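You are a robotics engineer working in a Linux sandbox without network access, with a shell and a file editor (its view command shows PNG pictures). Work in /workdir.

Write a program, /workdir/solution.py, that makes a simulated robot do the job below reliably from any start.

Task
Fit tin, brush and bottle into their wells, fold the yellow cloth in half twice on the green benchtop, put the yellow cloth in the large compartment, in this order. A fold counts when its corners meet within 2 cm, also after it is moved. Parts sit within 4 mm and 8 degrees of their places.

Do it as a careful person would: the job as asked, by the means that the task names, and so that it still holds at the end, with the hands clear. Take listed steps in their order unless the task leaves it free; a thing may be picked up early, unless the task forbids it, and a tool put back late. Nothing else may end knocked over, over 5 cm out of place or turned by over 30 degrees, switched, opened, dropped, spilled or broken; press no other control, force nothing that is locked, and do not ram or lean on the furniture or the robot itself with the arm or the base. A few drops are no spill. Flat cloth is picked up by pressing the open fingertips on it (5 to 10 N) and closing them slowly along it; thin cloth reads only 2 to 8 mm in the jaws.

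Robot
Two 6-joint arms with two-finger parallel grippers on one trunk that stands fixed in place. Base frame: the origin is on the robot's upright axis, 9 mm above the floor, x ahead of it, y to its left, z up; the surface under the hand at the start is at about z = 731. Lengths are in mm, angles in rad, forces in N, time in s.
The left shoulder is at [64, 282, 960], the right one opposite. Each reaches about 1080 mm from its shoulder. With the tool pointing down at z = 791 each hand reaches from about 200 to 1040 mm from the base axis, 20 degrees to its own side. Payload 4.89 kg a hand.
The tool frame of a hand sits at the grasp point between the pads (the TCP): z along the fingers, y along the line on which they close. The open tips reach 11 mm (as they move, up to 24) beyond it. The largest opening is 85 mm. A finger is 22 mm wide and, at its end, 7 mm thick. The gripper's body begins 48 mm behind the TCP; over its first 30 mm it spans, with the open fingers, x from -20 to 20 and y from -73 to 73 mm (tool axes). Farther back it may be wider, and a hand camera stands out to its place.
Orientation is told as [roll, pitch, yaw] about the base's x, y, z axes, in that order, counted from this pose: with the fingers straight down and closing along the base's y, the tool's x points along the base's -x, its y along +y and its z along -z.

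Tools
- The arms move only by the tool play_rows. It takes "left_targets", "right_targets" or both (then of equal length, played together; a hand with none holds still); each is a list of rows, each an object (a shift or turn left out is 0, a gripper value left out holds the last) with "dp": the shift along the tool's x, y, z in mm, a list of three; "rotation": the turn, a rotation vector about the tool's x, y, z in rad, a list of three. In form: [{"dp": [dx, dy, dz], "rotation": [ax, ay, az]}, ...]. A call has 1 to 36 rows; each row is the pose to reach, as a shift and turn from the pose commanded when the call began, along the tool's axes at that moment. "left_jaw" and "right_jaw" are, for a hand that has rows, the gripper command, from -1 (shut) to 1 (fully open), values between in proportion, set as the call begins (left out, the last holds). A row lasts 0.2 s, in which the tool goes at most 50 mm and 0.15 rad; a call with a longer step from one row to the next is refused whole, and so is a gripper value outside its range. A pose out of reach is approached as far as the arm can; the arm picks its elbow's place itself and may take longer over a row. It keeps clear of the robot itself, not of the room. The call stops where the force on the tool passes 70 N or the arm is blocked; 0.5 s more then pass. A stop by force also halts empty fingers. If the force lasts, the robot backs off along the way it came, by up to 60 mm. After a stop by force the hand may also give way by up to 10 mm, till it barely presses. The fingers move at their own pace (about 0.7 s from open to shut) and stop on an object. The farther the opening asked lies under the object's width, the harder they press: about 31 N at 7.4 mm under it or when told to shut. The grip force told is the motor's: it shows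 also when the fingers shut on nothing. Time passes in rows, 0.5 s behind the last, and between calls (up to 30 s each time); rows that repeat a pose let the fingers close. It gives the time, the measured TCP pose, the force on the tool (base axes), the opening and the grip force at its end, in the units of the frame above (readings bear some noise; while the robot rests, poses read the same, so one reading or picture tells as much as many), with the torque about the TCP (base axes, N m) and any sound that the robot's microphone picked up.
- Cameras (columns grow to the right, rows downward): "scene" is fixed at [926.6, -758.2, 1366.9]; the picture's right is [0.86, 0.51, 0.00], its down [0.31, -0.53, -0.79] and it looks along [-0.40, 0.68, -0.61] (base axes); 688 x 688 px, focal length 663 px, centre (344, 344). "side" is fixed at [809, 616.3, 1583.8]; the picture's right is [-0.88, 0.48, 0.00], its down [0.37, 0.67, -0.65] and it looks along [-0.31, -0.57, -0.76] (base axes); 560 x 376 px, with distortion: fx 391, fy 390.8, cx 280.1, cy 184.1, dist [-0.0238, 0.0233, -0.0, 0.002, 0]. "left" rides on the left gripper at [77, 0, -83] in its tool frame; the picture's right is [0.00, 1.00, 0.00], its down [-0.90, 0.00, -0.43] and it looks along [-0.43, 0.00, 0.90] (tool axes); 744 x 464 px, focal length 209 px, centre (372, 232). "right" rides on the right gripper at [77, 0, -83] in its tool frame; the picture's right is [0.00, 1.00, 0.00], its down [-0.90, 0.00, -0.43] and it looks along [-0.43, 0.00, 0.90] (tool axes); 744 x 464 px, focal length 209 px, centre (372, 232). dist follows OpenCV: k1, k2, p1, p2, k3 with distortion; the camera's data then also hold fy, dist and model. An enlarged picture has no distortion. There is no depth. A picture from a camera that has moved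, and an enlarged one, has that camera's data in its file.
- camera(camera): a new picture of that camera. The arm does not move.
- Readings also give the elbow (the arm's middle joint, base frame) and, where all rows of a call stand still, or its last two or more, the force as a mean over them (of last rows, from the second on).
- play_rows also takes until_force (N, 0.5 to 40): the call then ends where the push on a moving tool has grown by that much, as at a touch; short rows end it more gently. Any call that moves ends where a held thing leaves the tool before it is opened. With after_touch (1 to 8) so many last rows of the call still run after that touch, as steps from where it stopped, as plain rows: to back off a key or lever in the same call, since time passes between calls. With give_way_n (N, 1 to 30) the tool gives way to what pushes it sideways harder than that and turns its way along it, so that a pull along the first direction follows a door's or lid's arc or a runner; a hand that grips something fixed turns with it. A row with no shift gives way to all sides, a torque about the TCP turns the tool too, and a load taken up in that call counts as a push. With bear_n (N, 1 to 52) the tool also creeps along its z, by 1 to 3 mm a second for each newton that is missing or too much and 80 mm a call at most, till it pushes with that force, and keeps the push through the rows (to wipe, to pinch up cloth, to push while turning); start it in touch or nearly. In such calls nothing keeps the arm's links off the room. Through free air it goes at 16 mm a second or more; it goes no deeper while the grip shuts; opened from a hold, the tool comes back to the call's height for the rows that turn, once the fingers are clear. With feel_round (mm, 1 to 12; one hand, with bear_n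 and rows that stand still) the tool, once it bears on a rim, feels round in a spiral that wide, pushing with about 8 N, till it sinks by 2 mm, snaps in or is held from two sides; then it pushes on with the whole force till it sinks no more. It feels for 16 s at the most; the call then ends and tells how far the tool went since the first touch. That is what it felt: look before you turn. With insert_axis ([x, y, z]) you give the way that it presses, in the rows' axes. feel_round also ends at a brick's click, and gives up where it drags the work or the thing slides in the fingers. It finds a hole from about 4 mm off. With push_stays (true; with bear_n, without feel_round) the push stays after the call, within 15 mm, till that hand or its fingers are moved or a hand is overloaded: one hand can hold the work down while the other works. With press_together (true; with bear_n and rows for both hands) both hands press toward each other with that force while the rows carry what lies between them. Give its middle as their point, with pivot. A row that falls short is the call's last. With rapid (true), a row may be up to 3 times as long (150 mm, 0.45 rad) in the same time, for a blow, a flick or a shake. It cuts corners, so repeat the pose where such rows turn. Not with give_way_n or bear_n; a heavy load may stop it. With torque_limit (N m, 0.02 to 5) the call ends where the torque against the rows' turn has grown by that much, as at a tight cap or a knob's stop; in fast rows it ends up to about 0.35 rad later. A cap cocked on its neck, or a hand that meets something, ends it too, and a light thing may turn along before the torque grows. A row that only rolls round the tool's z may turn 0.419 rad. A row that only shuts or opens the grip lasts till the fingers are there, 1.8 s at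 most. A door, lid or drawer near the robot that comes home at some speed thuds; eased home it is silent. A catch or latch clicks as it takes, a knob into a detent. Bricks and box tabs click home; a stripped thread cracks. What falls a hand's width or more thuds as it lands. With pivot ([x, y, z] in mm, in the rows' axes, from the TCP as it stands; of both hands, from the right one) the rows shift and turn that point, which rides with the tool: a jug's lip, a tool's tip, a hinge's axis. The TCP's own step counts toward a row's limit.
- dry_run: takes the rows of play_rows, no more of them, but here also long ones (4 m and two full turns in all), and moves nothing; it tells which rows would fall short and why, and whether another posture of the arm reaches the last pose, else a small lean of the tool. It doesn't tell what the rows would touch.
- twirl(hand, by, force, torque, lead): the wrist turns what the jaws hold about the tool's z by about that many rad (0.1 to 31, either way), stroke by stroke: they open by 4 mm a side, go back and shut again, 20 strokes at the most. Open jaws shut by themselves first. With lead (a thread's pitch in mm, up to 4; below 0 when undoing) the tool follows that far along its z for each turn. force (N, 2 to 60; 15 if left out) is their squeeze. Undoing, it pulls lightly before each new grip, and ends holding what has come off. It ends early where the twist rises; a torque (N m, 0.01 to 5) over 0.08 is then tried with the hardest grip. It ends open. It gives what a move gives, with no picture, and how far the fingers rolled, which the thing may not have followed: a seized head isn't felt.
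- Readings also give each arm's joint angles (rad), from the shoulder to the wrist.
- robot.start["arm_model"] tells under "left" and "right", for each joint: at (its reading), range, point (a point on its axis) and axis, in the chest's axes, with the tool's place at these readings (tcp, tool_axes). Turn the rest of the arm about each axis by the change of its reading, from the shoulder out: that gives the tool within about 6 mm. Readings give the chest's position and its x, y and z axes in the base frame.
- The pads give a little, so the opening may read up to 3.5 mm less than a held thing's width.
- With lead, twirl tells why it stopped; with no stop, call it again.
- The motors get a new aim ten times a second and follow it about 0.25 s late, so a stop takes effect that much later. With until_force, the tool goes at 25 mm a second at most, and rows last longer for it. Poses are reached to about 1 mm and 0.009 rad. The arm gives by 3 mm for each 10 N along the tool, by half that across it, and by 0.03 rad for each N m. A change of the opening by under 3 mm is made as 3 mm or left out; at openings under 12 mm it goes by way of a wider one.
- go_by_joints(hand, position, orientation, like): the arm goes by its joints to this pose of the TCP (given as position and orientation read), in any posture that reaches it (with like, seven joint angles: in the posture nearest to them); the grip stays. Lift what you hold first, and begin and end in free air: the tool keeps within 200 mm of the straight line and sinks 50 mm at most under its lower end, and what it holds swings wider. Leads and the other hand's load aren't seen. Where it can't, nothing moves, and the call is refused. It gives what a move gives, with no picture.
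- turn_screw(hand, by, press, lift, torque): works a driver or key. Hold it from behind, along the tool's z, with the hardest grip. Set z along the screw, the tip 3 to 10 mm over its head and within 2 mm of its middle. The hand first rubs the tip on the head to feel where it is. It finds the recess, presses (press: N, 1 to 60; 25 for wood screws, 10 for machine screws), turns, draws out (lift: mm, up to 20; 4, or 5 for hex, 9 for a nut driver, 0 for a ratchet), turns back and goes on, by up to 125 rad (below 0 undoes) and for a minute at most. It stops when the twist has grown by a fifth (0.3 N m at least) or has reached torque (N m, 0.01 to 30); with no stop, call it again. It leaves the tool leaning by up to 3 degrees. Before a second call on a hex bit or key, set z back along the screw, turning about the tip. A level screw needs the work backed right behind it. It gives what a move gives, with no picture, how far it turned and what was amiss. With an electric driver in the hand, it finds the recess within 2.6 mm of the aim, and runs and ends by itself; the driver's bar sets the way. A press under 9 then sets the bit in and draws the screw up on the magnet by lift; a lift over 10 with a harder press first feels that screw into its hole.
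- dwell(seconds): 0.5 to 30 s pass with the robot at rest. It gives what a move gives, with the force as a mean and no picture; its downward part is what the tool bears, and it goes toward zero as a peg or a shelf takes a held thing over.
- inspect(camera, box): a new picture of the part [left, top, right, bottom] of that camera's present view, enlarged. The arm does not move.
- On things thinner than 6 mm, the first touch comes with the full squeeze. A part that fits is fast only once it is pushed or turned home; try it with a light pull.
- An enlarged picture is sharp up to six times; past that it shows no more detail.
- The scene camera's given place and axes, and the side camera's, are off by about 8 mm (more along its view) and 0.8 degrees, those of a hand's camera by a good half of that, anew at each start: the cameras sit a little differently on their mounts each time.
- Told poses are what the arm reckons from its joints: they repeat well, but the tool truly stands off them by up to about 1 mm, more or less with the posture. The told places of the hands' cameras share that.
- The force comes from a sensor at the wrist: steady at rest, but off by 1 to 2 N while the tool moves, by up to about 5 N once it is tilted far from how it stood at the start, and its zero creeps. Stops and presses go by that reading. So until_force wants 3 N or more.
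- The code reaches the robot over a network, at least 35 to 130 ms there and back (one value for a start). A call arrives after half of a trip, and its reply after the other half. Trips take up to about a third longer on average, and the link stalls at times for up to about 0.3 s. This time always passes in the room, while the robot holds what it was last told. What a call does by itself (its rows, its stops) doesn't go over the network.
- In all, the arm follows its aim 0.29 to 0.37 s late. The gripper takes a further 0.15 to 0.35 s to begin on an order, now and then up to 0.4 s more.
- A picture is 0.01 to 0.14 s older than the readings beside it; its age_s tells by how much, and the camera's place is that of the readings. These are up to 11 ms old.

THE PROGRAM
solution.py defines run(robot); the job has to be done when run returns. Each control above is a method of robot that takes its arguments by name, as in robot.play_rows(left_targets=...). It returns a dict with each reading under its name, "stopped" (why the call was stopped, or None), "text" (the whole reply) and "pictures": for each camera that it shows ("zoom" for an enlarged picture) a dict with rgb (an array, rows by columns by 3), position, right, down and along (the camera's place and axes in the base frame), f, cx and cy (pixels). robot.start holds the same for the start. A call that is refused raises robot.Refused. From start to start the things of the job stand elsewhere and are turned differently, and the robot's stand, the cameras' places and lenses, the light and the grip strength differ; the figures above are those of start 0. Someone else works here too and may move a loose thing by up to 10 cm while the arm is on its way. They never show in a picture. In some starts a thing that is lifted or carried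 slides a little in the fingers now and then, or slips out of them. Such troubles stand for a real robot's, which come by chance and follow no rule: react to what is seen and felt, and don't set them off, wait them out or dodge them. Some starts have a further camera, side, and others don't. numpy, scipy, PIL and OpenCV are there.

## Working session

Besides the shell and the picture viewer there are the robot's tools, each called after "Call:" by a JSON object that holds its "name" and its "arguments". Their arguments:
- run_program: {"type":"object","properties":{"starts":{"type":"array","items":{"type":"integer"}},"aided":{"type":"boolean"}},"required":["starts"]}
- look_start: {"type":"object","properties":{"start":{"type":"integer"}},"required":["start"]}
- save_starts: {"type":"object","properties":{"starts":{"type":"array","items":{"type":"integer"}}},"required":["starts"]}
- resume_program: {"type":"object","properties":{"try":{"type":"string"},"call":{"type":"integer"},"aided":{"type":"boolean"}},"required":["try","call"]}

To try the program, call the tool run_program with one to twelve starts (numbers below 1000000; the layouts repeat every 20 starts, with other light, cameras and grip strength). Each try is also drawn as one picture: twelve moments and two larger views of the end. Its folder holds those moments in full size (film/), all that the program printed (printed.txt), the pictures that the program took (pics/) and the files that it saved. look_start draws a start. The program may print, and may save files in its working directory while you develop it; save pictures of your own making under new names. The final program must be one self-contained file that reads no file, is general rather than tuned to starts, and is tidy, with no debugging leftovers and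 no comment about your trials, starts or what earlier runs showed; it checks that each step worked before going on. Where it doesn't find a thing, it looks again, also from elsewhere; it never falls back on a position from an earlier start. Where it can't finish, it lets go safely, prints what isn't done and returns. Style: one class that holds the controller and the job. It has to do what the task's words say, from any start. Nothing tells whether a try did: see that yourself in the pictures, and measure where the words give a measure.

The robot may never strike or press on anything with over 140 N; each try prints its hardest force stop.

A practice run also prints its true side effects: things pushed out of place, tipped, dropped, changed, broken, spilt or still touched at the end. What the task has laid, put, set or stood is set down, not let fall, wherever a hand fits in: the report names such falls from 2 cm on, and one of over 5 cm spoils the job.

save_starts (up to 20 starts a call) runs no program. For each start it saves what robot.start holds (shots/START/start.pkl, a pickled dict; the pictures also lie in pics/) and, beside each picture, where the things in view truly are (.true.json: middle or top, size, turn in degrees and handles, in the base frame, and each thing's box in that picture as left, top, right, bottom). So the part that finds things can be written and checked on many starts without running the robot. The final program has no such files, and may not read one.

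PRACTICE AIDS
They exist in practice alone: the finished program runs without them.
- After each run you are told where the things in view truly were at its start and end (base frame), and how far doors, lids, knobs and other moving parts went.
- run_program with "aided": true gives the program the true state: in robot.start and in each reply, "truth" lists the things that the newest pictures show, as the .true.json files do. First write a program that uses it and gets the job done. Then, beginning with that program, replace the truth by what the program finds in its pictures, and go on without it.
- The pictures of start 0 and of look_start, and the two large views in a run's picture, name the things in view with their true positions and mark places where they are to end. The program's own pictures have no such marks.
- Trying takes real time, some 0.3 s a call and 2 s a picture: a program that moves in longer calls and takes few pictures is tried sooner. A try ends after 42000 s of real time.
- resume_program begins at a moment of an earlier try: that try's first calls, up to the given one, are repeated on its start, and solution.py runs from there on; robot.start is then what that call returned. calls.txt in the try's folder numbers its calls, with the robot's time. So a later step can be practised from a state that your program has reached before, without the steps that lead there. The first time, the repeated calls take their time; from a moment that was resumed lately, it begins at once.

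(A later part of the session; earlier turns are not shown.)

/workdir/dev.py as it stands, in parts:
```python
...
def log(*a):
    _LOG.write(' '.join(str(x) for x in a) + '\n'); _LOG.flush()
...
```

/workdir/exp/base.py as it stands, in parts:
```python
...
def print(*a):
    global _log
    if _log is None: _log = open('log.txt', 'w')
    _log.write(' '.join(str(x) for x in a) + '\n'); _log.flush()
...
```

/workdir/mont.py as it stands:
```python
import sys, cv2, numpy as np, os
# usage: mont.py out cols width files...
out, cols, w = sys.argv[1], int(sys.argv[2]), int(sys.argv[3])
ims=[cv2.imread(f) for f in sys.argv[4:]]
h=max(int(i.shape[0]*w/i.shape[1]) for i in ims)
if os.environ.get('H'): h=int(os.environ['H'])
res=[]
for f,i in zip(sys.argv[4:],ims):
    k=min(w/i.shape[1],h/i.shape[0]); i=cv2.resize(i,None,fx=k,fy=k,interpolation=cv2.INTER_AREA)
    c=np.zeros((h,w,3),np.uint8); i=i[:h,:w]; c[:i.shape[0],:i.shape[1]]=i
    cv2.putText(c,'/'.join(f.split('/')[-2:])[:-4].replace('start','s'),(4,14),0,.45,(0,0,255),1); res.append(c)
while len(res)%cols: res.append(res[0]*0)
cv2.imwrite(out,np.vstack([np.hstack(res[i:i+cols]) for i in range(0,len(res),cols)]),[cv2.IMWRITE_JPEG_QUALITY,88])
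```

View /workdir/view/m.jpg

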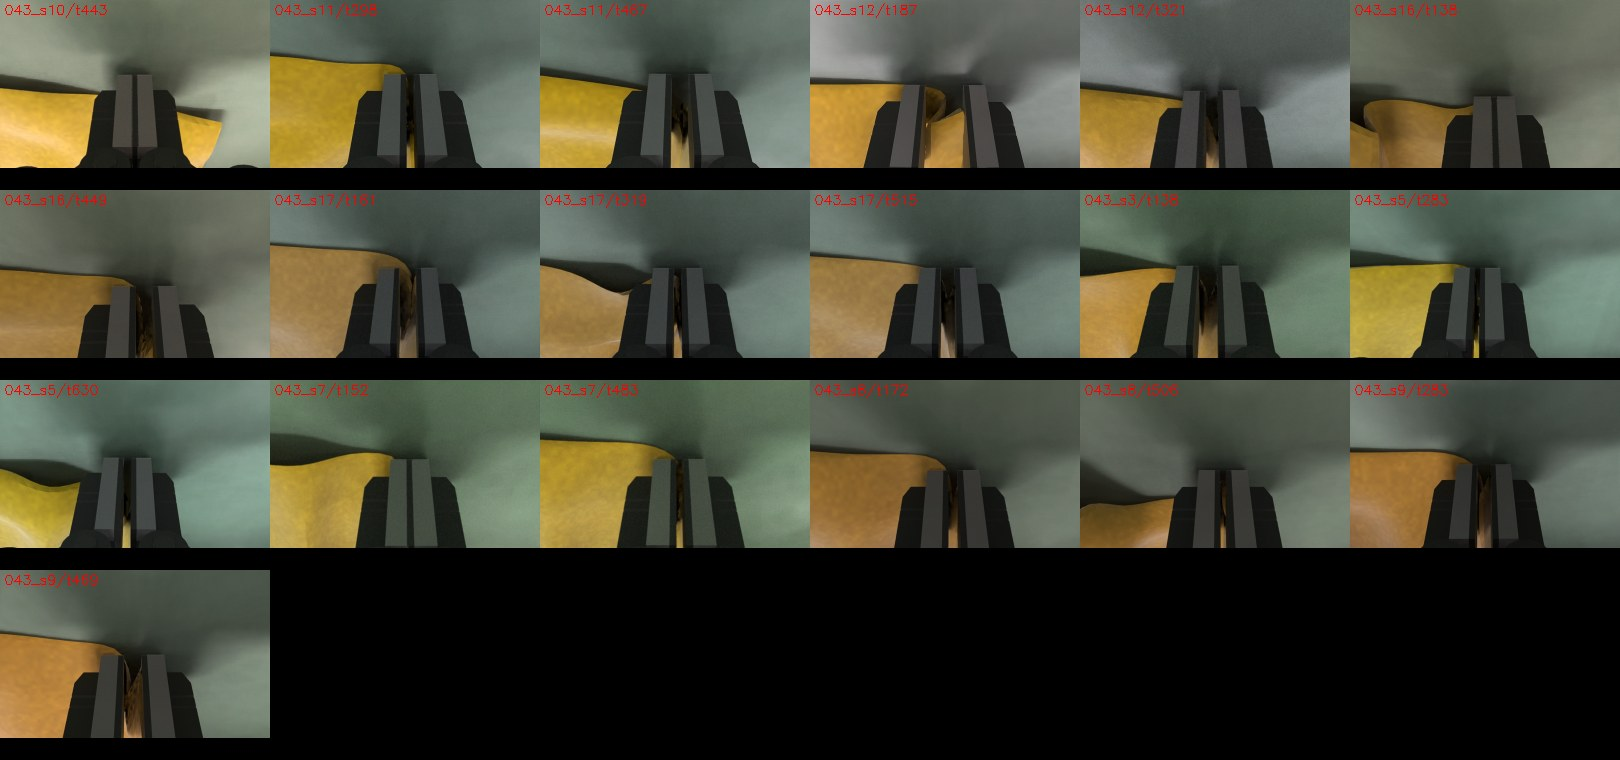

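```bash
cd /workdir && F=$(python3 -c "
import glob,re
for f in sorted(glob.glob('runs/043_start*/log.txt')):
    want=False
    for l in open(f):
        if l.startswith('VARIANT'): v=int(l[8:])
        if l.startswith('REL stowed') and v%3==0: want=True
        elif l.startswith('SEE') and want: want=False; print(f[:-7]+'v%03d.png'%int(re.match(r'SEE \[(\d+)',l)[1]))
"); H=300 python3 mont.py view/m.jpg 3 480 $F; cat src/40_parts.py
```

```text
    # ----------------------------------------------------------------- parts

    def box_outline(self, margin=0.0):
        return placed(rectangle(np.add(BOX_HALF, margin)) + BOX_MIDDLE, self.box)

    def well(self, name):
        return vec(*placed((0, PARTS[name]["well"]), self.box), self.box[2] + np.pi / 2)

    @staticmethod
    def region(polygon, points):
        """The mask of a plan view's cells that lie within a polygon."""
        cells = (polygon - points[0, 0]) / (points[1, 1] - points[0, 0])
        return cv2.fillPoly(np.zeros(points.shape[:2], np.uint8), [np.int32(np.round(cells[:, ::-1]))], 1) > 0

    def cloth_mask(self, colours, points, share=0.72):
        """The cells that are about as yellow as the yellowest large patch on the bench."""
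        tints = self.tints(colours)
        cell = points[1, 0, 0] - points[0, 0, 0]
        warm = tints["warm"] & ~tints["red"] & self.region(self.bench, points)
        levels = np.sort(tints["yellowness"][warm & ~tints["dark"]])[::-1]
        count = int(5000 / cell ** 2)
        return warm & (tints["yellowness"] > max(share * levels[count], 0.42 * share)) if len(levels) > count else warm & False

    def spot_part(self, name, view):
        """The rough place of a part in a view, by its colour and shape."""
        part, cell = PARTS[name], 2.0
        colours, points = self.plan_view(view, (700, 0), (450, 900), self.bench_z + part["outline_z"], cell)
        tints = self.tints(colours)
        if name == "brush":
            mask = tints["warm"] & ~tints["red"] & ~self.cloth_mask(colours, points)
            mask &= ~self.region(placed(rectangle(np.add(INSERT_HALF, 8)), self.box), points)
        else:
            mask = tints["red" if name == "tin" else "blue"]
        allowed = self.region(self.bench, points)
        offsets = np.dstack(np.mgrid[-28:29, -28:29]) * cell
        best, found = 0.45, None
        for angle in np.arange(0, np.pi, np.pi / 18) if name == "brush" else (0.0,):
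            beyond = (abs(turned(offsets, -angle)) - part["half"]).max(axis=-1) if name == "brush" \
                else norm(offsets) - part["half"][0]
            inner, ring = beyond < -1, (beyond > 3) & (beyond < 12)
            score = cv2.filter2D(np.float32(mask), -1, inner / inner.sum() - 0.9 * ring / ring.sum()) * allowed
            if score.max() > best:
                best, found = score.max(), vec(*points[np.unravel_index(score.argmax(), score.shape)], angle)
        return found

    def note_things(self, view):
        """Notes where the loose parts and the crumpled cloth lie, to keep clear of them."""
        for name in PARTS:
            found = None if name in self.seated else self.spot_part(name, view)
            if found is not None:
                self.places[name] = found
        colours, points = self.plan_view(view, (700, 0), (450, 900), self.bench_z + 15, 2.0)
        patches = self.blobs(ndimage.binary_opening(self.cloth_mask(colours, points)), points, least=5000)
        if patches:
            self.heap = patches[0][::4]

    def obstacles(self, but):
        """Points [x, y, height] along the rims of everything on the bench but one part."""
        def rim(corners):
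            return np.vstack([np.linspace(a, b, 30) for a, b in zip(corners, np.roll(corners, -1, axis=0))])

        rims = [(rim(self.box_outline()), BOX_HEIGHT)]
        if self.heap is not None:
            rims.append((self.heap, HEAP_HEIGHT))
        for name, part in PARTS.items():
            shape = self.outline((part["half"][0] if name == "brush" else part["width"] / 2, part["width"] / 2))[:, :2]
            if name in self.seated:
                rims.append((placed(shape, self.well(name)), BOX_HEIGHT - WELL_DEPTH + part["height"]))
            elif name != but and name in self.places:
                rims.append((placed(shape, self.places[name]), part["height"]))
        return np.vstack([np.column_stack([points, np.full(len(points), height)]) for points, height in rims])

    def finger_room(self, name, xy, yaw, opening, foot=0.0):
        """The least gap between the hand, about to take a part, and the things around it."""
        things = self.obstacles(name)
        over_tips = things[:, 2] - foot - PARTS[name]["tips"]
        offsets = abs(turned(things[:, :2] - xy, -yaw))
        beyond = offsets - np.column_stack([np.full(len(things), 14.0),
                                            opening / 2 + np.interp(over_tips, [15, 60], [10, 34])])
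        return norm(np.maximum(beyond, 0))[over_tips > -3].min(initial=60.0)

    def grasp_yaw(self, hand, name, place):
        if name == "brush":
            return self.easy_yaw(hand, place, place[2])
        straight = self.arm_bearing(hand, place)
        return straight + max(np.arange(-1.5, 1.6, 0.15), key=lambda twist: min(35, self.finger_room(
            name, place[:2], straight + twist, PARTS[name]["width"] + 16)) - 3 * abs(twist))

    def fit_part(self, name, view, rough, foot):
        """Fits a part's outline in a view from above. Gives its place and the height of its foot."""
        part, image = PARTS[name], view["image"]
        shade = image[..., 2] - image[..., 0] if name == "bottle" else image[..., 0] - image[..., 1]
        place, z, _, share = self.fit_outline(view, shade, self.outline(part["half"]), rough,
                                              self.bench_z + foot + part["outline_z"], (8, 4, 2))
        return (place, z - self.bench_z - part["outline_z"]) if share > 0.6 else None

    def look_down_on(self, hand, name, place, yaw, foot=0.0):
        part = PARTS[name]
        self.travel(hand, self.vantage(hand, place[:2], 215 + foot, yaw, spare=5), part["width"] + 16, rest=2)
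        return self.look(hand, rectangle((58, 58)) + place[:2], self.bench_z + foot + part["outline_z"])

    def hand_for(self, xy):
        return "right" if self.spare_reach("right", pose(xy, self.bench_z + 135)) > 25 else "left"

    def locate(self, name):
        """Measures a standing part from straight above. Gives the hand to take it, and its place."""
        for _ in range(6):
            if name not in self.places:
                self.places[name] = self.search("the " + name, lambda view: self.spot_part(name, view))
            rough = self.places[name]
            hand = self.hand_for(rough)
            view = self.look_down_on(hand, name, rough, self.grasp_yaw(hand, name, rough))
            seen = self.spot_part(name, view)
            fit = None if seen is None else self.fit_part(name, view, seen, 0.0)
            if fit is not None:
                self.places[name] = fit[0]
                if norm((fit[0] - rough)[:2]) < 12:
                    return hand, fit[0]
            else:
                del self.places[name]
                self.rise(hand, 280)
                self.note_things(self.look(hand))
        raise RuntimeError(f"the {name} could not be measured")

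    def holds(self, hand, name):
        return abs(self.opening(hand) - PARTS[name]["width"] + 1) < 3.5

    def let_go(self, hand, name):
        self.grip({hand: PARTS[name]["width"] + 10})
        self.move({hand: at_height(self.where(hand), self.where(hand)[2] + 60)}, step=20)

    def take(self, hand, name, place):
        """Grips a part. Gives its place as seen from the hand, or None if it was missed."""
        part = PARTS[name]
        grasp = pose(place, self.bench_z + part["tips"] + tip_length(part["width"]), self.grasp_yaw(hand, name, place))
        over = at_height(grasp, grasp[2] + part["height"] - part["tips"] + 12)
        self.move({hand: [at_height(over, self.where(hand)[2]), over]})
        self.settle(hand, over)
        if not self.touch_down(hand, grasp[2], force=6, step=5):
            here = self.where(hand)
            self.grip({hand: 0}, rows=6)
            if self.holds(hand, name):
                along = (place[:2] - here[:2]) @ heading(here[3])
                return vec(along, 0, 0)
        self.let_go(hand, name)
        return None

    def clear_height(self, name, start, end):
        """How high a carried part's foot has to be on the way from start to end."""
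        things = self.obstacles(name)
        share = np.clip((things[:, :2] - start) @ (end - start) / max(norm(end - start) ** 2, 1), 0, 1)
        distance = norm(things[:, :2] - start - share[:, None] * (end - start))
        sweep = max(PARTS[name]["half"][0] + 22, PARTS[name]["width"] / 2 + 30)
        below = np.interp(distance, [sweep, sweep + 1, 110, 111], [0, 45, 70, 500])
        return max((things[:, 2] - below).max(), 0) + 14

    def carry(self, hand, name, goal):
        """Carries a part to over `goal`, a pose at which its foot would stand on the bench."""
        start = self.where(hand)
        routes = [[start, goal]]
        for share in (0.0, 0.3, 0.6, 0.85):
            for aside in (-160, -80, 80, 160):
                via = start + (goal - start) * share
                via[:2] += aside * turned(unit((goal - start)[:2]), np.pi / 2)
                if depth_inside(self.bench, via) > 50 and self.spare_reach(hand, via) > 30:
                    routes.append([start, via, goal])

        def lifted(route):
            stops = np.vstack([route[0]] + [np.linspace(a, b, int(norm((b - a)[:2]) / 40) + 2)[1:]
                                            for a, b in zip(route, route[1:])])
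            legs = [self.clear_height(name, a[:2], b[:2]) for a, b in zip(stops, stops[1:])]
            stops[:, 2] = goal[2] + np.maximum(legs[:1] + legs, legs + legs[-1:])
            return stops

        stops = min(map(lifted, routes), key=lambda way: np.sum((way[:, 2] - goal[2] + 10) ** 2))
        return self.move({hand: stops}, step=30) and self.holds(hand, name)

    def handover_spot(self, name):
        """A bare spot that both hands reach."""
        things = self.obstacles(name)[:, :2]

        def merit(xy):
            reach = min(self.spare_reach(hand, pose(xy, self.bench_z + 135)) for hand in HANDS)
            room = min(norm(things - xy).min(), depth_inside(self.bench, xy), -depth_inside(self.box_outline(), xy))
            return min(reach - 40, room - 60, 70) - 0.02 * norm(xy - self.places[name][:2])

        return max((vec(x, y) for x in range(360, 860, 25) for y in range(-300, 400, 25)), key=merit)

    def hand_over(self, name):
        """Sets the part in the left hand down where the right hand reaches it."""
        spot, here = self.handover_spot(name), self.where("left")
        yaw = self.easy_yaw("left", spot, self.arm_bearing("right", spot)) if name == "brush" else here[3]
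        if self.carry("left", name, pose(spot, here[2], yaw)):
            self.touch_down("left", here[2] - 4)
        self.places[name] = vec(*self.where("left")[:2], self.where("left")[3])
        self.let_go("left", name)

    def insert(self, name, in_hand):
        """Brings the part in the right hand to its well and lowers it in."""
        part, well = PARTS[name], self.well(name)
        yaw = self.easy_yaw("right", well, well[2] if name == "brush" else self.box[2])
        goal = pose(well[:2] - turned(in_hand[:2], yaw), self.where("right")[2], yaw)
        rim, floor = goal[2] + BOX_HEIGHT, goal[2] + BOX_HEIGHT - WELL_DEPTH
        if self.carry("right", name, goal):
            self.settle("right", at_height(goal, rim + 7))
            self.touch_down("right", floor - 4, step=2.5)
            if self.where("right")[2] > floor + 3:
                self.grip({"right": 0}, bear_n=8, feel_round=4)
        self.places[name] = vec(*self.where("right")[:2], self.where("right")[3])
        self.let_go("right", name)

    def sits_in_well(self, name):
        well, foot = self.well(name), BOX_HEIGHT - WELL_DEPTH
        view = self.look_down_on("right", name, well, self.where("right")[3], foot)
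        fit = self.fit_part(name, view, well, foot)
        return fit is not None and norm((fit[0] - well)[:2]) < 2.5 and abs(fit[1] - foot) < 5

    def fit_into_well(self, name):
        for _ in range(8):
            self.measure_box(self.easy_yaw("right", self.box, self.box[2]))
            hand, place = self.locate(name)
            in_hand = self.take(hand, name, place)
            if in_hand is None:
                continue
            if hand == "left":
                self.hand_over(name)
                continue
            self.insert(name, in_hand)
            if self.sits_in_well(name):
                self.seated.append(name)
                return
        raise RuntimeError(f"the {name} would not go into its well")
```

View /workdir/view/m.jpg

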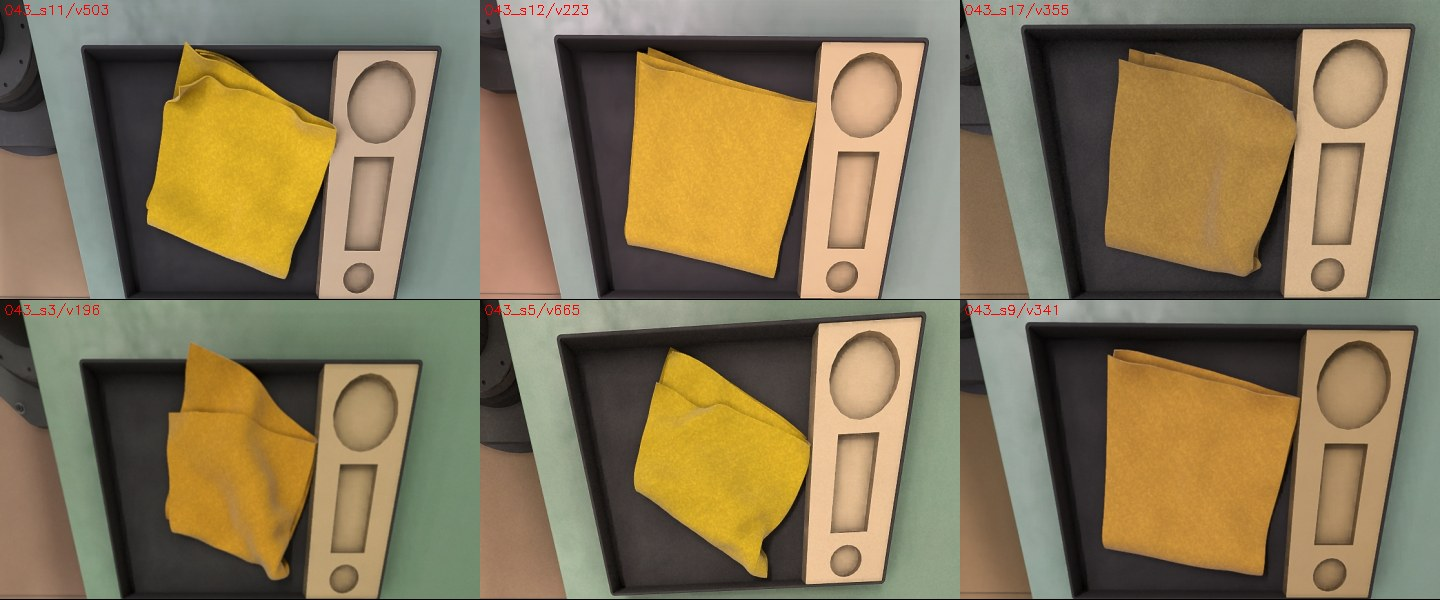

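```bash
cd /workdir && ls && wc -l src/* exp/* && cat build.sh mk.sh && cat src/00_head.py src/10_motion.py
```

```text
__pycache__
a1.py
a2.py
a3.py
a4.py
a5.py
a6.py
a7.py
build.sh
core.py
crop.py
dev.py
exp
looks.sh
mk.sh
mont.py
pics
runs
shots
solution.py
src
start0
t1.py
util.py
view
   139 src/00_head.py
   142 src/10_motion.py
   140 src/20_camera.py
   136 src/30_survey.py
   233 src/40_parts.py
   281 src/50_spread.py
    69 src/60_fold.py
    10 src/90_job.py
   351 exp/_.py
     4 exp/b1.py
    15 exp/b2.py
   120 exp/base.py
    24 exp/c1.py
    21 exp/c2.py
    13 exp/c3.py
     6 exp/c4.py
     8 exp/c5.py
    11 exp/c6.py
   168 exp/cl.py
    25 exp/e1.py
    18 exp/e2.py
    22 exp/e3.py
    16 exp/f2.py
    14 exp/f3.py
    44 exp/i1.py
    31 exp/k1.py
    68 exp/m0.py
     7 exp/m1.py
    25 exp/m2.py
    13 exp/m3.py
     7 exp/m4.py
    72 exp/n0.py
    18 exp/n1.py
    18 exp/n2.py
     5 exp/n3.py
    83 exp/old_fold.txt
    22 exp/p1.py
    21 exp/p2.py
    31 exp/s1.py
    37 exp/s2.py
  2488 total
#!/bin/bash
# usage: build.sh [experiment.py [mark.pk ...]]
cd /workdir; cat src/*.py > core.py
if [ -z "$1" ]; then cp core.py solution.py; exit; fi
cat core.py dev.py > solution.py
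if [ -n "$2" ]; then python3 -c "
import sys,zlib,base64
print('BLOB =', repr(base64.b64encode(zlib.compress(open(sys.argv[1],'rb').read())).decode()))" $2 >> solution.py; fi
cat $1 >> solution.py; python3 -m py_compile solution.py
#!/bin/bash
# usage: mk.sh X [mark.pk]
cd /workdir; (cat exp/cl.py exp/s2.py; echo; cat exp/m0.py exp/n0.py; cat exp/$1.py) > exp/_.py; ./build.sh exp/_.py $2
"""Packs a boot-care box: tin, brush and bottle go into their wells, then the yellow cloth is
spread, folded in half twice and laid into the large compartment.

Lengths are in mm, angles in rad. A hand's pose is [x, y, z, yaw, lean_x, lean_y]: the fingers
point down, leaning toward the horizontal vector `lean` by its length. A place on the bench is
[x, y, angle].
"""
import cv2
import numpy as np
from scipy import ndimage
from scipy.optimize import least_squares
from scipy.spatial.transform import Rotation

HANDS = ("left", "right")
SIDE = {"left": 1.0, "right": -1.0}
OTHER = {"left": "right", "right": "left"}
OPEN = 85.0

# The box, measured from the middle of its insert: first toward the insert's outer long side,
# then along the insert toward the tin's well.
INSERT_HALF = (40.0, 103.0)
BOX_HEIGHT = 28.0
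BOX_MIDDLE, BOX_HALF = (-103.0, 0.0), (146.0, 106.0)
COMPARTMENT_MIDDLE = (-143.0, 0.0)
WELL_DEPTH = 10.0

# half: half length and half width of the outline seen from above, which lies at `outline_z`;
# width: across the jaws; tips: height of the fingertips over the part's foot while it is held.
PARTS = {
    "tin": dict(half=(28.0, 28.0), outline_z=24.0, height=25.0, width=56.0, tips=12.5,
                well=68.0, well_half=(29.0, 29.0)),
    "brush": dict(half=(40.0, 17.0), outline_z=25.0, height=28.0, width=34.0, tips=13.0,
                  well=-12.0, well_half=(18.0, 41.0)),
    "bottle": dict(half=(10.0, 10.0), outline_z=65.0, height=66.0, width=30.0, tips=18.0,
                   well=-81.0, well_half=(16.0, 16.0)),
}
HEAP_HEIGHT = 85.0
CLOTH_SIDE = 305.0
LAYING_LEAN = 0.7
PINCH_GAP, PINCH_DEPTH = 40.0, 31.0
FOLDS = (dict(carried=[2, 1], targets=[3, 0], inset=14.0, beyond=0.0, tilt=0.03, low=14.0, lowest=4.0),
         dict(carried=[1, 0], targets=[2, 3], inset=14.0, beyond=0.0, tilt=0.08, low=20.0, lowest=8.0))


def vec(*values):
    return np.array(values, float)


def norm(v):
    return np.linalg.norm(v, axis=-1)


def unit(v):
    return np.asarray(v, float) / np.maximum(norm(v), 1e-9)[..., None]


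def heading(angle):
    return vec(np.cos(angle), np.sin(angle))


def bearing(v):
    return np.arctan2(v[1], v[0])


def wrap(angle, period=2 * np.pi):
    return (angle + period / 2) % period - period / 2


def turned(points, angle):
    return np.asarray(points, float) @ np.array([heading(angle), heading(angle + np.pi / 2)])


def placed(points, place):
    return turned(points, place[2]) + place[:2]


def rectangle(half):
    return np.array([(-1, -1), (1, -1), (1, 1), (-1, 1)]) * np.asarray(half, float)


def pose(xy, z, yaw=0.0, lean=(0.0, 0.0)):
    return vec(xy[0], xy[1], z, yaw, lean[0], lean[1])


def at_height(q, z):
    return pose(q, z, q[3], q[4:])


def drawn_back(q, distance):
    """The pose moved against the direction in which its fingers point."""
    return q - np.append(distance * tool_axes(q)[:, 2], np.zeros(3))


def tool_axes(q):
    turn = Rotation.from_rotvec([q[5], -q[4], 0]) * Rotation.from_rotvec([0, 0, q[3]])
    return turn.as_matrix() @ np.diag([-1.0, 1.0, -1.0])


def tip_length(opening):
    """How far the fingertips reach beyond the grasp point at this opening."""
    return np.interp(opening, [0, 20, 40, 60, 85], [23.8, 24.1, 22.3, 18.8, 10.8])


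def contour(points):
    return np.ascontiguousarray(points, np.float32)


def resampled(polygon, step):
    """Evenly spaced points along a closed polygon, counter-clockwise."""
    if cv2.contourArea(contour(polygon), oriented=True) < 0:
        polygon = polygon[::-1]
    ring = np.vstack([polygon, polygon[:1]])
    along = np.append(0, np.cumsum(norm(np.diff(ring, axis=0))))
    marks = np.arange(0, along[-1] - step / 2, step)
    return np.column_stack([np.interp(marks, along, coordinate) for coordinate in ring.T])


def depth_inside(polygon, point):
    """Distance of a point from a polygon's rim, negative outside."""
    return cv2.pointPolygonTest(contour(polygon), (float(point[0]), float(point[1])), True)


class BootCareJob:
    """The controller and the job. A step that cannot be finished raises RuntimeError."""

    def __init__(self, robot):
        self.robot = robot
        self.reading = robot.start
        self.mount = {hand: np.zeros(6) for hand in HANDS}
        self.bench_z = 740.0
        self.bench = None
        self.box = None
        self.places = {}
        self.seated = []
        self.heap = None
        self.stage = None
        self.let_go_at = [vec(0, 0)]
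        self.done = []

    # ------------------------------------------------------------------ arms

    def where(self, hand):
        """The measured pose; its yaw is counted along the wrist's own range of turn."""
        turn = Rotation.from_euler("xyz", self.reading[hand + "_orientation"]).as_matrix()
        lean = unit(-turn[:2, 2]) * np.arccos(np.clip(turn[2, 2], -1, 1))
        ahead = Rotation.from_rotvec([-lean[1], lean[0], 0]).apply(turn[:, 0])
        joints = self.reading[hand + "_joint angles"]
        rough = SIDE[hand] * (joints[6] - joints[0])
        position = self.reading[hand + "_position"]
        return pose(position, position[2], rough + wrap(bearing(ahead) - rough), lean)

    def opening(self, hand):
        return self.reading[hand + "_width"]

    def arm_base(self, hand):
        return vec(*self.robot.start["arm_model"][hand]["point"][0][:2])

    def arm_bearing(self, hand, xy):
        """The direction in which the arm stretches when its wrist stands over xy."""
        away = xy[:2] - self.arm_base(hand)
        return bearing(away) + SIDE[hand] * np.arcsin(134 / max(norm(away), 135))

    def spare_reach(self, hand, q):
        """How much farther the arm could stretch or fold at this pose."""
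        along = tool_axes(q)[:, 2]
        wrist = q[:3] - 242 * along
        angle = self.arm_bearing(hand, wrist)
        wrist = wrist - 100 * unit(np.cross([*heading(angle + np.pi / 2), 0], -along))
        out = (wrist[:2] - self.arm_base(hand)) @ heading(angle)
        stretch = np.hypot(out, wrist[2] - 960)
        return min(805 - stretch, stretch - 220, out - 80)

    def easy_yaw(self, hand, xy, yaw, period=np.pi):
        """Of the yaws that equal `yaw` up to `period`, the one that twists the wrist least."""
        straight = self.arm_bearing(hand, xy)
        return straight + wrap(yaw - straight, period)

    def rows_for(self, hand, path):
        start, rows, turn = self.where(hand), [], np.zeros(3)
        axes = tool_axes(start)
        for q in path:
            short = Rotation.from_matrix(axes.T @ tool_axes(q)).as_rotvec()
            turn = min(short, short - 2 * np.pi * unit(short), key=lambda way: norm(way - turn))
            rows.append(dict(dp=(axes.T @ (q[:3] - start[:3])).tolist(), rotation=turn.tolist()))
        return rows

    def play(self, paths, jaws=None, **options):
        """Plays lists of poses, one pose a row; tells whether all of them ran."""
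        for first in range(0, max(map(len, paths.values())), 36):
            call = {hand + "_targets": self.rows_for(hand, path[first:first + 36]) for hand, path in paths.items()}
            for hand, opening in (jaws or {}).items():
                call[hand + "_jaw"] = float(np.clip(2 * opening / OPEN - 1, -1, 1))
            self.reading = self.robot.play_rows(**call, **options)
            if self.reading["stopped"]:
                return False
        return True

    def paths_through(self, goals, step, turn_step=0.13):
        """For each hand the poses, at most `step` apart, that lead through its goals in step with the other."""
        ways = np.array([np.vstack([self.where(hand), goal]) for hand, goal in goals.items()]).swapaxes(0, 1)
        rows = []
        for start, end in zip(ways, ways[1:]):
            change = end - start
            turn = abs(change[:, 3]) + norm(change[:, 4:])
            count = int(np.ceil(max(norm(change[:, :3]).max() / step, turn.max() / turn_step, 1)))
            rows += [start + change * (i + 1) / count for i in range(count)]
        return {hand: [row[i] for row in rows] for i, hand in enumerate(goals)}

    def move(self, goals, step=40.0, jaws=None, rest=0, **options):
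        paths = self.paths_through(goals, step)
        return self.play({hand: path + path[-1:] * rest for hand, path in paths.items()}, jaws, **options)

    def can_move(self, goals):
        """Whether the arms get through these poses without meeting a limit or each other."""
        paths = self.paths_through(goals, 120, 0.4)
        reply = self.robot.dry_run(**{hand + "_targets": self.rows_for(hand, path[:36]) for hand, path in paths.items()})
        return "fall short" not in reply["text"]

    def fingertips(self, hand):
        return drawn_back(self.where(hand), -tip_length(0))[:3] - [0, 0, self.bench_z]

    def tip_pose(self, xy, height, yaw, lean=(0.0, 0.0)):
        """The pose at which the shut fingertips are at xy, `height` over the bench."""
        return drawn_back(pose(xy, self.bench_z + height, yaw, lean), tip_length(0))

    def reaching(self, hand, xy, height, yaw, lean=(0.0, 0.0), across=None):
        """A tip pose that leans as far as the arm needs to get there, if given only along `across`."""
        outward = unit(xy - self.arm_base(hand))
        if across is not None:
            outward = across * np.sign(across @ outward)
        straight = self.arm_bearing(hand, xy)
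        yaw = straight + np.clip(yaw - straight, -2.8, 2.8)
        for more in np.arange(0, 1.0 if across is None else 0.35, 0.02):
            q = self.tip_pose(xy, height, yaw, lean + more * outward)
            if self.spare_reach(hand, q) > 15:
                break
        return q

    def settle(self, hand, goal):
        """Goes to a pose and corrects what is left of the error."""
        for _ in range(4):
            self.move({hand: goal}, step=20, rest=1)
            error = self.where(hand) - goal
            if norm(error[:2]) < 0.25 and abs(error[3:]).max() < 0.005:
                break

    def grip(self, jaws, rows=5, **options):
        self.play({hand: [self.where(hand)] * rows for hand in jaws}, jaws, **options)

    def touch_down(self, hand, lowest, force=4.0, step=4.0):
        """Lowers the hand until it touches something; tells whether it did."""
        return not self.move({hand: at_height(self.where(hand), lowest)}, step, until_force=force)

    def rise(self, hand, height, step=40.0):
        here = self.where(hand)
        if here[2] < self.bench_z + height - 3:
            return self.move({hand: at_height(here, self.bench_z + height)}, step)
        return True

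    def rest_pose(self, hand):
        outward = SIDE[hand] * 0.7
        xy = self.arm_base(hand) + 450 * heading(outward)
        return pose(xy, self.bench_z + 280, self.arm_bearing(hand, xy))

    def way_to(self, hand, goal):
        """Poses that lead an empty hand to a goal over everything that stands on the bench."""
        here, safe = self.where(hand), self.bench_z + 130
        if norm(goal[:2] - here[:2]) < 12:
            return [here, here, goal]
        return [at_height(here, max(here[2], safe)), at_height(goal, max(goal[2], safe)), goal]

    def withdraw(self, hand):
        if norm((self.where(hand) - self.rest_pose(hand))[:3]) > 30:
            self.move({hand: self.way_to(hand, self.rest_pose(hand))}, step=48)

    def travel(self, hand, goal, opening=None, rest=0):
        """Takes an empty hand to a pose, once the other arm has withdrawn to its side."""
        self.withdraw(OTHER[hand])
        jaws = None if opening is None else {hand: opening}
        return self.move({hand: self.way_to(hand, goal)}, step=48, jaws=jaws, rest=rest)
```

```bash
cd /workdir && cat src/20_camera.py src/30_survey.py
```

```text
    # --------------------------------------------------------------- cameras

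    @staticmethod
    def remounted(view, mount):
        """The view with its camera shifted and turned by `mount`, in the camera's own axes."""
        return dict(view, position=view["position"] + view["axes"] @ mount[:3],
                    axes=view["axes"] @ Rotation.from_rotvec(mount[3:]).as_matrix())

    def calibrated(self, view):
        return self.remounted(dict(view, **view["told"]), self.mount[view["hand"]])

    @staticmethod
    def project(view, xy, z):
        points = np.concatenate([xy, np.broadcast_to(z, xy.shape[:-1])[..., None]], -1)
        seen = (points - view["position"]) @ view["axes"]
        return view["centre"] + view["f"] * seen[..., :2] / np.maximum(seen[..., 2:], 1.0)

    @staticmethod
    def on_plane(view, pixels, z):
        rays = (pixels - view["centre"]) / view["f"] @ view["axes"][:, :2].T + view["axes"][:, 2]
        drop = np.asarray(z - view["position"][2])[..., None]
        return view["position"][:2] + rays[..., :2] * drop / rays[..., 2:]

    @staticmethod
    def balanced(rgb):
        """The picture scaled so that the bench, its greenest large area, reads (1, 1, 1)."""
        image = cv2.GaussianBlur(np.float32(rgb), (0, 0), 0.7) + 6
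        colours = cv2.resize(image, None, fx=0.2, fy=0.2, interpolation=cv2.INTER_AREA).reshape(-1, 3)
        colours = colours[colours[:, 1] > 0.45 * np.percentile(colours[:, 1], 85)]
        tint = np.log(colours[:, ::2] / colours[:, 1:2])
        bench = tint[:, 0] <= np.percentile(tint[:, 0], 15)
        for _ in range(3):
            distance = norm(tint - np.median(tint[bench], axis=0))
            bench = distance <= max(0.05, np.percentile(distance, 2))
        return image / np.median(colours[bench], axis=0)

    def look(self, hand, area=None, z=None):
        """A picture from a hand's camera, enlarged to the points `area` at height z if given."""
        if area is None:
            picture = self.robot.camera(camera=hand)["pictures"][hand]
        else:
            whole, here = self.robot.start["pictures"][hand], self.where(hand)
            size = vec(*whole["rgb"].shape[1::-1])
            axes = tool_axes(here)
            camera = dict(position=here[:3] + axes @ vec(77, 0, -83), f=whole["f"], centre=size / 2,
                          axes=axes @ np.array([[0, -0.902, -0.432], [1, 0, 0], [0, -0.432, 0.902]]))
            pixels = self.project(self.remounted(camera, self.mount[hand]), area, z)
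            low = np.clip(pixels.min(axis=0) - 3, 0, size - 40)
            high = np.clip(pixels.max(axis=0) + 3, low + 40, size)
            picture = self.robot.inspect(camera=hand, box=[int(v) for v in (*low, *high)])["pictures"]["zoom"]
        told = dict(position=vec(*picture["position"]),
                    axes=np.array([picture["right"], picture["down"], picture["along"]], float).T)
        return self.calibrated(dict(hand=hand, told=told, f=picture["f"], image=self.balanced(picture["rgb"]),
                                    centre=vec(picture["cx"], picture["cy"]) - 0.5))

    def vantage(self, hand, xy, height, yaw=None, spare=25.0):
        """A pose whose camera looks at xy from `height` over the bench, or from as near as it gets."""
        yaw = self.arm_bearing(hand, xy) if yaw is None else yaw
        ahead, homeward = heading(yaw), unit(self.arm_base(hand) + vec(450, 0) - xy)
        for shortfall in np.arange(0, 900, 10):
            eye = xy + shortfall * homeward
            q = pose(eye, self.bench_z + height, yaw, ahead * 0.9 * np.arctan2((xy - eye) @ ahead, height))
            q[:3] -= tool_axes(q) @ vec(77, 0, -83)
            if self.spare_reach(hand, q) > spare:
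                break
        return q

    def plan_view(self, view, middle, half, z, cell):
        """The picture laid onto a level plane: its colours, and the point that each cell stands for."""
        xs, ys = (np.arange(m - h, m + h + cell / 2, cell) for m, h in zip(middle, np.broadcast_to(half, 2)))
        points = np.dstack(np.meshgrid(xs, ys, indexing="ij"))
        pixels = np.float32(self.project(view, points, z))
        blur = 0.4 * cell * view["f"] / norm(view["position"] - [*middle, z])
        image = cv2.GaussianBlur(view["image"], (0, 0), blur) if blur > 0.6 else view["image"]
        colours = cv2.remap(image, pixels[..., 0], pixels[..., 1], cv2.INTER_LINEAR, borderValue=(0.01,) * 3)
        return colours, points

    @staticmethod
    def tints(colours):
        """Masks for the bench's green and for the colours of the things on it."""
        red, green, blue = np.moveaxis(np.log(colours), -1, 0)
        a, b = red - green, blue - green
        hue = np.degrees(np.arctan2(b - 0.12, a - 0.16))
        lit = colours.max(axis=-1) > 0.25
        warm = lit & (a - b > 0.2) & (a > 0.1)
        return dict(bench=(abs(a) < 0.075) & (abs(b) < 0.12) & (green > -0.9), warm=warm,
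                    red=warm & (hue > -36) & (a > 0.33), blue=lit & (b - a > 0.33),
                    dark=colours.max(axis=-1) < 0.62, yellowness=-b)

    @staticmethod
    def blobs(mask, points, least):
        """The outlines of a mask's patches of at least `least` square mm, largest first."""
        contours = cv2.findContours(np.uint8(mask), cv2.RETR_EXTERNAL, cv2.CHAIN_APPROX_NONE)[0]
        outlines = [np.float32(points[c[:, 0, 1], c[:, 0, 0]]) for c in contours]
        return sorted((o for o in outlines if cv2.contourArea(o) >= least), key=cv2.contourArea, reverse=True)

    @staticmethod
    def outline(half, middle=(0.0, 0.0), inward=False):
        """Points and normals [x, y, nx, ny] along a circle, or a rectangle if the halves differ."""
        if half[0] == half[1]:
            normals = np.array([heading(a) for a in np.linspace(0, 2 * np.pi, 40, endpoint=False)])
            points = normals * half[0]
        else:
            corners = rectangle(half)
            sides = np.roll(corners, -1, axis=0) - corners
            shares = np.linspace(0.2, 0.8, 14) if min(half) < 30 else np.linspace(0.05, 0.95, 24)
            points = (corners[:, None] + sides[:, None] * shares[:, None]).reshape(-1, 2)
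            normals = np.repeat(unit(turned(sides, -np.pi / 2)), len(shares), axis=0)
        return np.hstack([points + middle, -normals if inward else normals])

    def find_edges(self, view, image, outline, place, z, span):
        """The pixels where `image` falls most steeply along the normals of a placed outline."""
        points, normals = placed(outline[:, :2], place), turned(outline[:, 2:], place[2])
        steps = np.linspace(-span, span, 61)
        pixels = self.project(view, points[:, None] + steps[:, None] * normals[:, None], np.reshape(z, (-1, 1)))
        profile = ndimage.map_coordinates(image, [pixels[..., 1], pixels[..., 0]], order=1, mode="nearest")
        fall = -ndimage.gaussian_filter1d(profile, 2.0, axis=1, order=1, mode="nearest")
        near_peak = abs(np.arange(len(steps)) - fall.argmax(axis=1)[:, None]) <= 9
        weight = np.maximum(fall - 0.6 * fall.max(axis=1, keepdims=True), 0) * near_peak + 1e-9
        offsets = weight @ steps / weight.sum(axis=1)
        return self.project(view, points + offsets[:, None] * normals, z)

    def edge_errors(self, view, edges, outline, place, z):
        gaps = self.on_plane(view, edges, z) - placed(outline[:, :2], place)
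        return (gaps * turned(outline[:, 2:], place[2])).sum(axis=1)

    def fit_outline(self, view, image, outline, place, z, spans):
        """Fits a level outline to a picture's edges. Gives its place, the height that its size
        speaks for, the edges, and the share of them that lie on it."""
        guess = vec(*place, z)
        for span in spans:
            edges = self.find_edges(view, image, outline, guess[:3], guess[3], span)
            start = guess

            def errors(x):
                return np.append(self.edge_errors(view, edges, outline, x[:3], x[3]), 0.01 * (x - start))

            guess = least_squares(errors, start, loss="cauchy", f_scale=span / 6, x_scale=[1, 1, 0.02, 3]).x
        return guess[:3], guess[3], edges, np.mean(abs(errors(guess)[:-4]) < 0.6)

    # ---------------------------------------------------- bench and box

    def survey(self):
        """Finds the bench, its height and the box, and calibrates both hand cameras on the box."""
        lookouts = {hand: pose((500, SIDE[hand] * 260), self.bench_z + 330, 0.0, (0.15, 0)) for hand in HANDS}
        self.move(lookouts, jaws={hand: OPEN for hand in HANDS}, rest=1)
        views = [self.look(hand) for hand in HANDS]
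        self.map_bench(views)
        self.feel_bench(views)
        self.map_bench(views)
        self.box = self.search("the box", self.spot_box, views, "right")
        self.travel("right", self.vantage("right", self.box[:2], 330), OPEN, rest=1)
        self.box = self.search("the box", self.spot_box, [self.look("right")], "right")
        for hand in ("right", "left"):
            if not any(self.calibrate(hand) for _ in range(3)):
                raise RuntimeError(f"the {hand} camera could not be calibrated")
        views = [self.calibrated(view) for view in views]
        self.map_bench(views)
        for view in views[::-1]:
            self.note_things(view)

    def bare_bench(self, views):
        plans = [self.plan_view(view, (750, 0), (550, 1000), self.bench_z, 4.0) for view in views]
        bare = np.any([self.tints(colours)["bench"] for colours, _ in plans], axis=0)
        return ndimage.binary_opening(bare, iterations=2), plans[0][1]

    def map_bench(self, views):
        patches = self.blobs(*self.bare_bench(views), least=150000)
        if not patches:
            raise RuntimeError("the green benchtop was not found")
        self.bench = cv2.convexHull(patches[0])[:, 0]

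    def feel_bench(self, views):
        """Finds the bench's height by touching it in its widest bare area."""
        bare, points = self.bare_bench(views)
        room = ndimage.distance_transform_edt(bare) * (norm(points - self.arm_base("right")) < 820)
        spot = points[np.unravel_index(room.argmax(), room.shape)]
        self.travel("right", pose(spot, self.bench_z + 100, self.arm_bearing("right", spot)), opening=0)
        if not self.touch_down("right", self.bench_z - 20, step=5):
            raise RuntimeError("the benchtop was not felt")
        self.bench_z = self.where("right")[2] - tip_length(self.opening("right"))
        self.rise("right", 130)

    def search(self, name, spot, views=(), first="left"):
        """What `spot` finds in the given views or, failing that, in new ones from all over the bench."""
        for view in views:
            found = spot(view)
            if found is not None:
                return found
        for x, y, yaw in ((560, 200, 0), (760, 200, 0), (560, 480, 0), (420, 150, 0), (700, 0, 1.2), (700, 400, -1.2)):
            for hand in (first, OTHER[first]):
                self.travel(hand, self.vantage(hand, vec(x, SIDE[hand] * y), 400, yaw), OPEN, rest=1)
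                found = spot(self.look(hand))
                if found is not None:
                    return found
        raise RuntimeError(f"{name} was not found")

    def spot_box(self, view):
        """The rough place of the insert: a pale warm rectangle with the dark compartment beside it."""
        z = self.bench_z + BOX_HEIGHT
        colours, points = self.plan_view(view, (700, 0), (450, 900), z, 2.0)
        tints = self.tints(colours)
        for patch in self.blobs(tints["warm"] & ~tints["dark"], points, least=7000):
            corners = cv2.boxPoints(cv2.minAreaRect(patch))
            short, long = sorted((corners[1] - corners[0], corners[2] - corners[1]), key=norm)
            if not (62 < norm(short) < 105 and 175 < norm(long) < 240):
                continue
            for angle in (bearing(short), bearing(-short)):
                place = vec(*corners.mean(axis=0), angle)
                floor = self.plan_view(view, placed((-120, 0), place), 40, z, 4.0)[0]
                if self.tints(floor)["dark"].mean() > 0.6 and not self.tints(floor)["bench"].mean() > 0.2:
                    return place
        return None

    def insert_outline(self):
        wells = [self.outline(part["well_half"], (0, part["well"]), inward=True)
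                 for name, part in PARTS.items() if name not in self.seated]
        return np.vstack([self.outline(INSERT_HALF)] + wells)

    def look_at_insert(self, hand):
        area = placed(rectangle(np.add(INSERT_HALF, 25)), self.box)
        return self.look(hand, area, self.bench_z + BOX_HEIGHT)

    def fit_insert(self, view, rough):
        image = view["image"][..., 0]
        place, z, _, _ = self.fit_outline(view, image, self.outline(INSERT_HALF), rough,
                                          self.bench_z + BOX_HEIGHT, (14, 6))
        return self.fit_outline(view, image, self.insert_outline(), place, z, (3, 2))

    def calibrate(self, hand):
        """Finds how the camera sits on the hand from views of the insert with the wrist turned."""
        views = []
        for twist, height in ((-1.5, 250), (0.0, 330), (1.5, 250), (0.0, 190)):
            yaw = self.arm_bearing(hand, self.box) + twist
            near = hand == "right"
            self.travel(hand, self.vantage(hand, self.box[:2], height + (0 if near else 90), yaw,
                                           spare=25 if near else 70), OPEN, rest=2)
            views.append(self.look_at_insert(hand))
        z, outline = self.bench_z + BOX_HEIGHT, self.insert_outline()
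        start = guess = np.append(np.zeros(6), self.box)
        box_trust = vec(0.01, 0.01, 1.0) if hand == "right" else vec(3.0, 3.0, 300.0)
        trust = np.concatenate([[0.6] * 3, [300.0] * 3, box_trust])
        for _ in range(2):
            edges = [self.fit_insert(self.calibrated(view), guess[6:])[2] for view in views]

            def errors(x):
                return np.concatenate([self.edge_errors(self.remounted(dict(view, **view["told"]), x[:6]),
                                                        found, outline, x[6:], z)
                                       for view, found in zip(views, edges)])

            def weighed(x):
                misses = errors(x)
                return np.append(misses / np.sqrt(np.hypot(1, misses / 0.4)), trust * (x - start) * 0.3)

            guess = least_squares(weighed, guess, x_scale=[1, 1, 1, 0.005, 0.005, 0.005, 1, 1, 0.01]).x
            self.mount[hand] = guess[:6]
        if np.median(abs(errors(guess)).reshape(len(views), -1), axis=1).max() > 0.8:
            self.mount[hand] = np.zeros(6)
            self.box = self.search("the box", self.spot_box, [self.look(hand)], "right")
            return False
        if hand == "right":
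            self.box = guess[6:]
        return True

    def measure_box(self, yaw=None):
        """Measures the box afresh from above its insert, and gives that view."""
        for _ in range(4):
            self.travel("right", self.vantage("right", self.box[:2], 215, yaw), rest=2)
            view = self.look_at_insert("right")
            place, z, _, share = self.fit_insert(view, self.box)
            if share > 0.55 and abs(z - self.bench_z - BOX_HEIGHT) < 4:
                self.box = place
                return view
            self.box = self.search("the box", self.spot_box, [self.look("right")], "right")
        raise RuntimeError("the box could not be measured")
```

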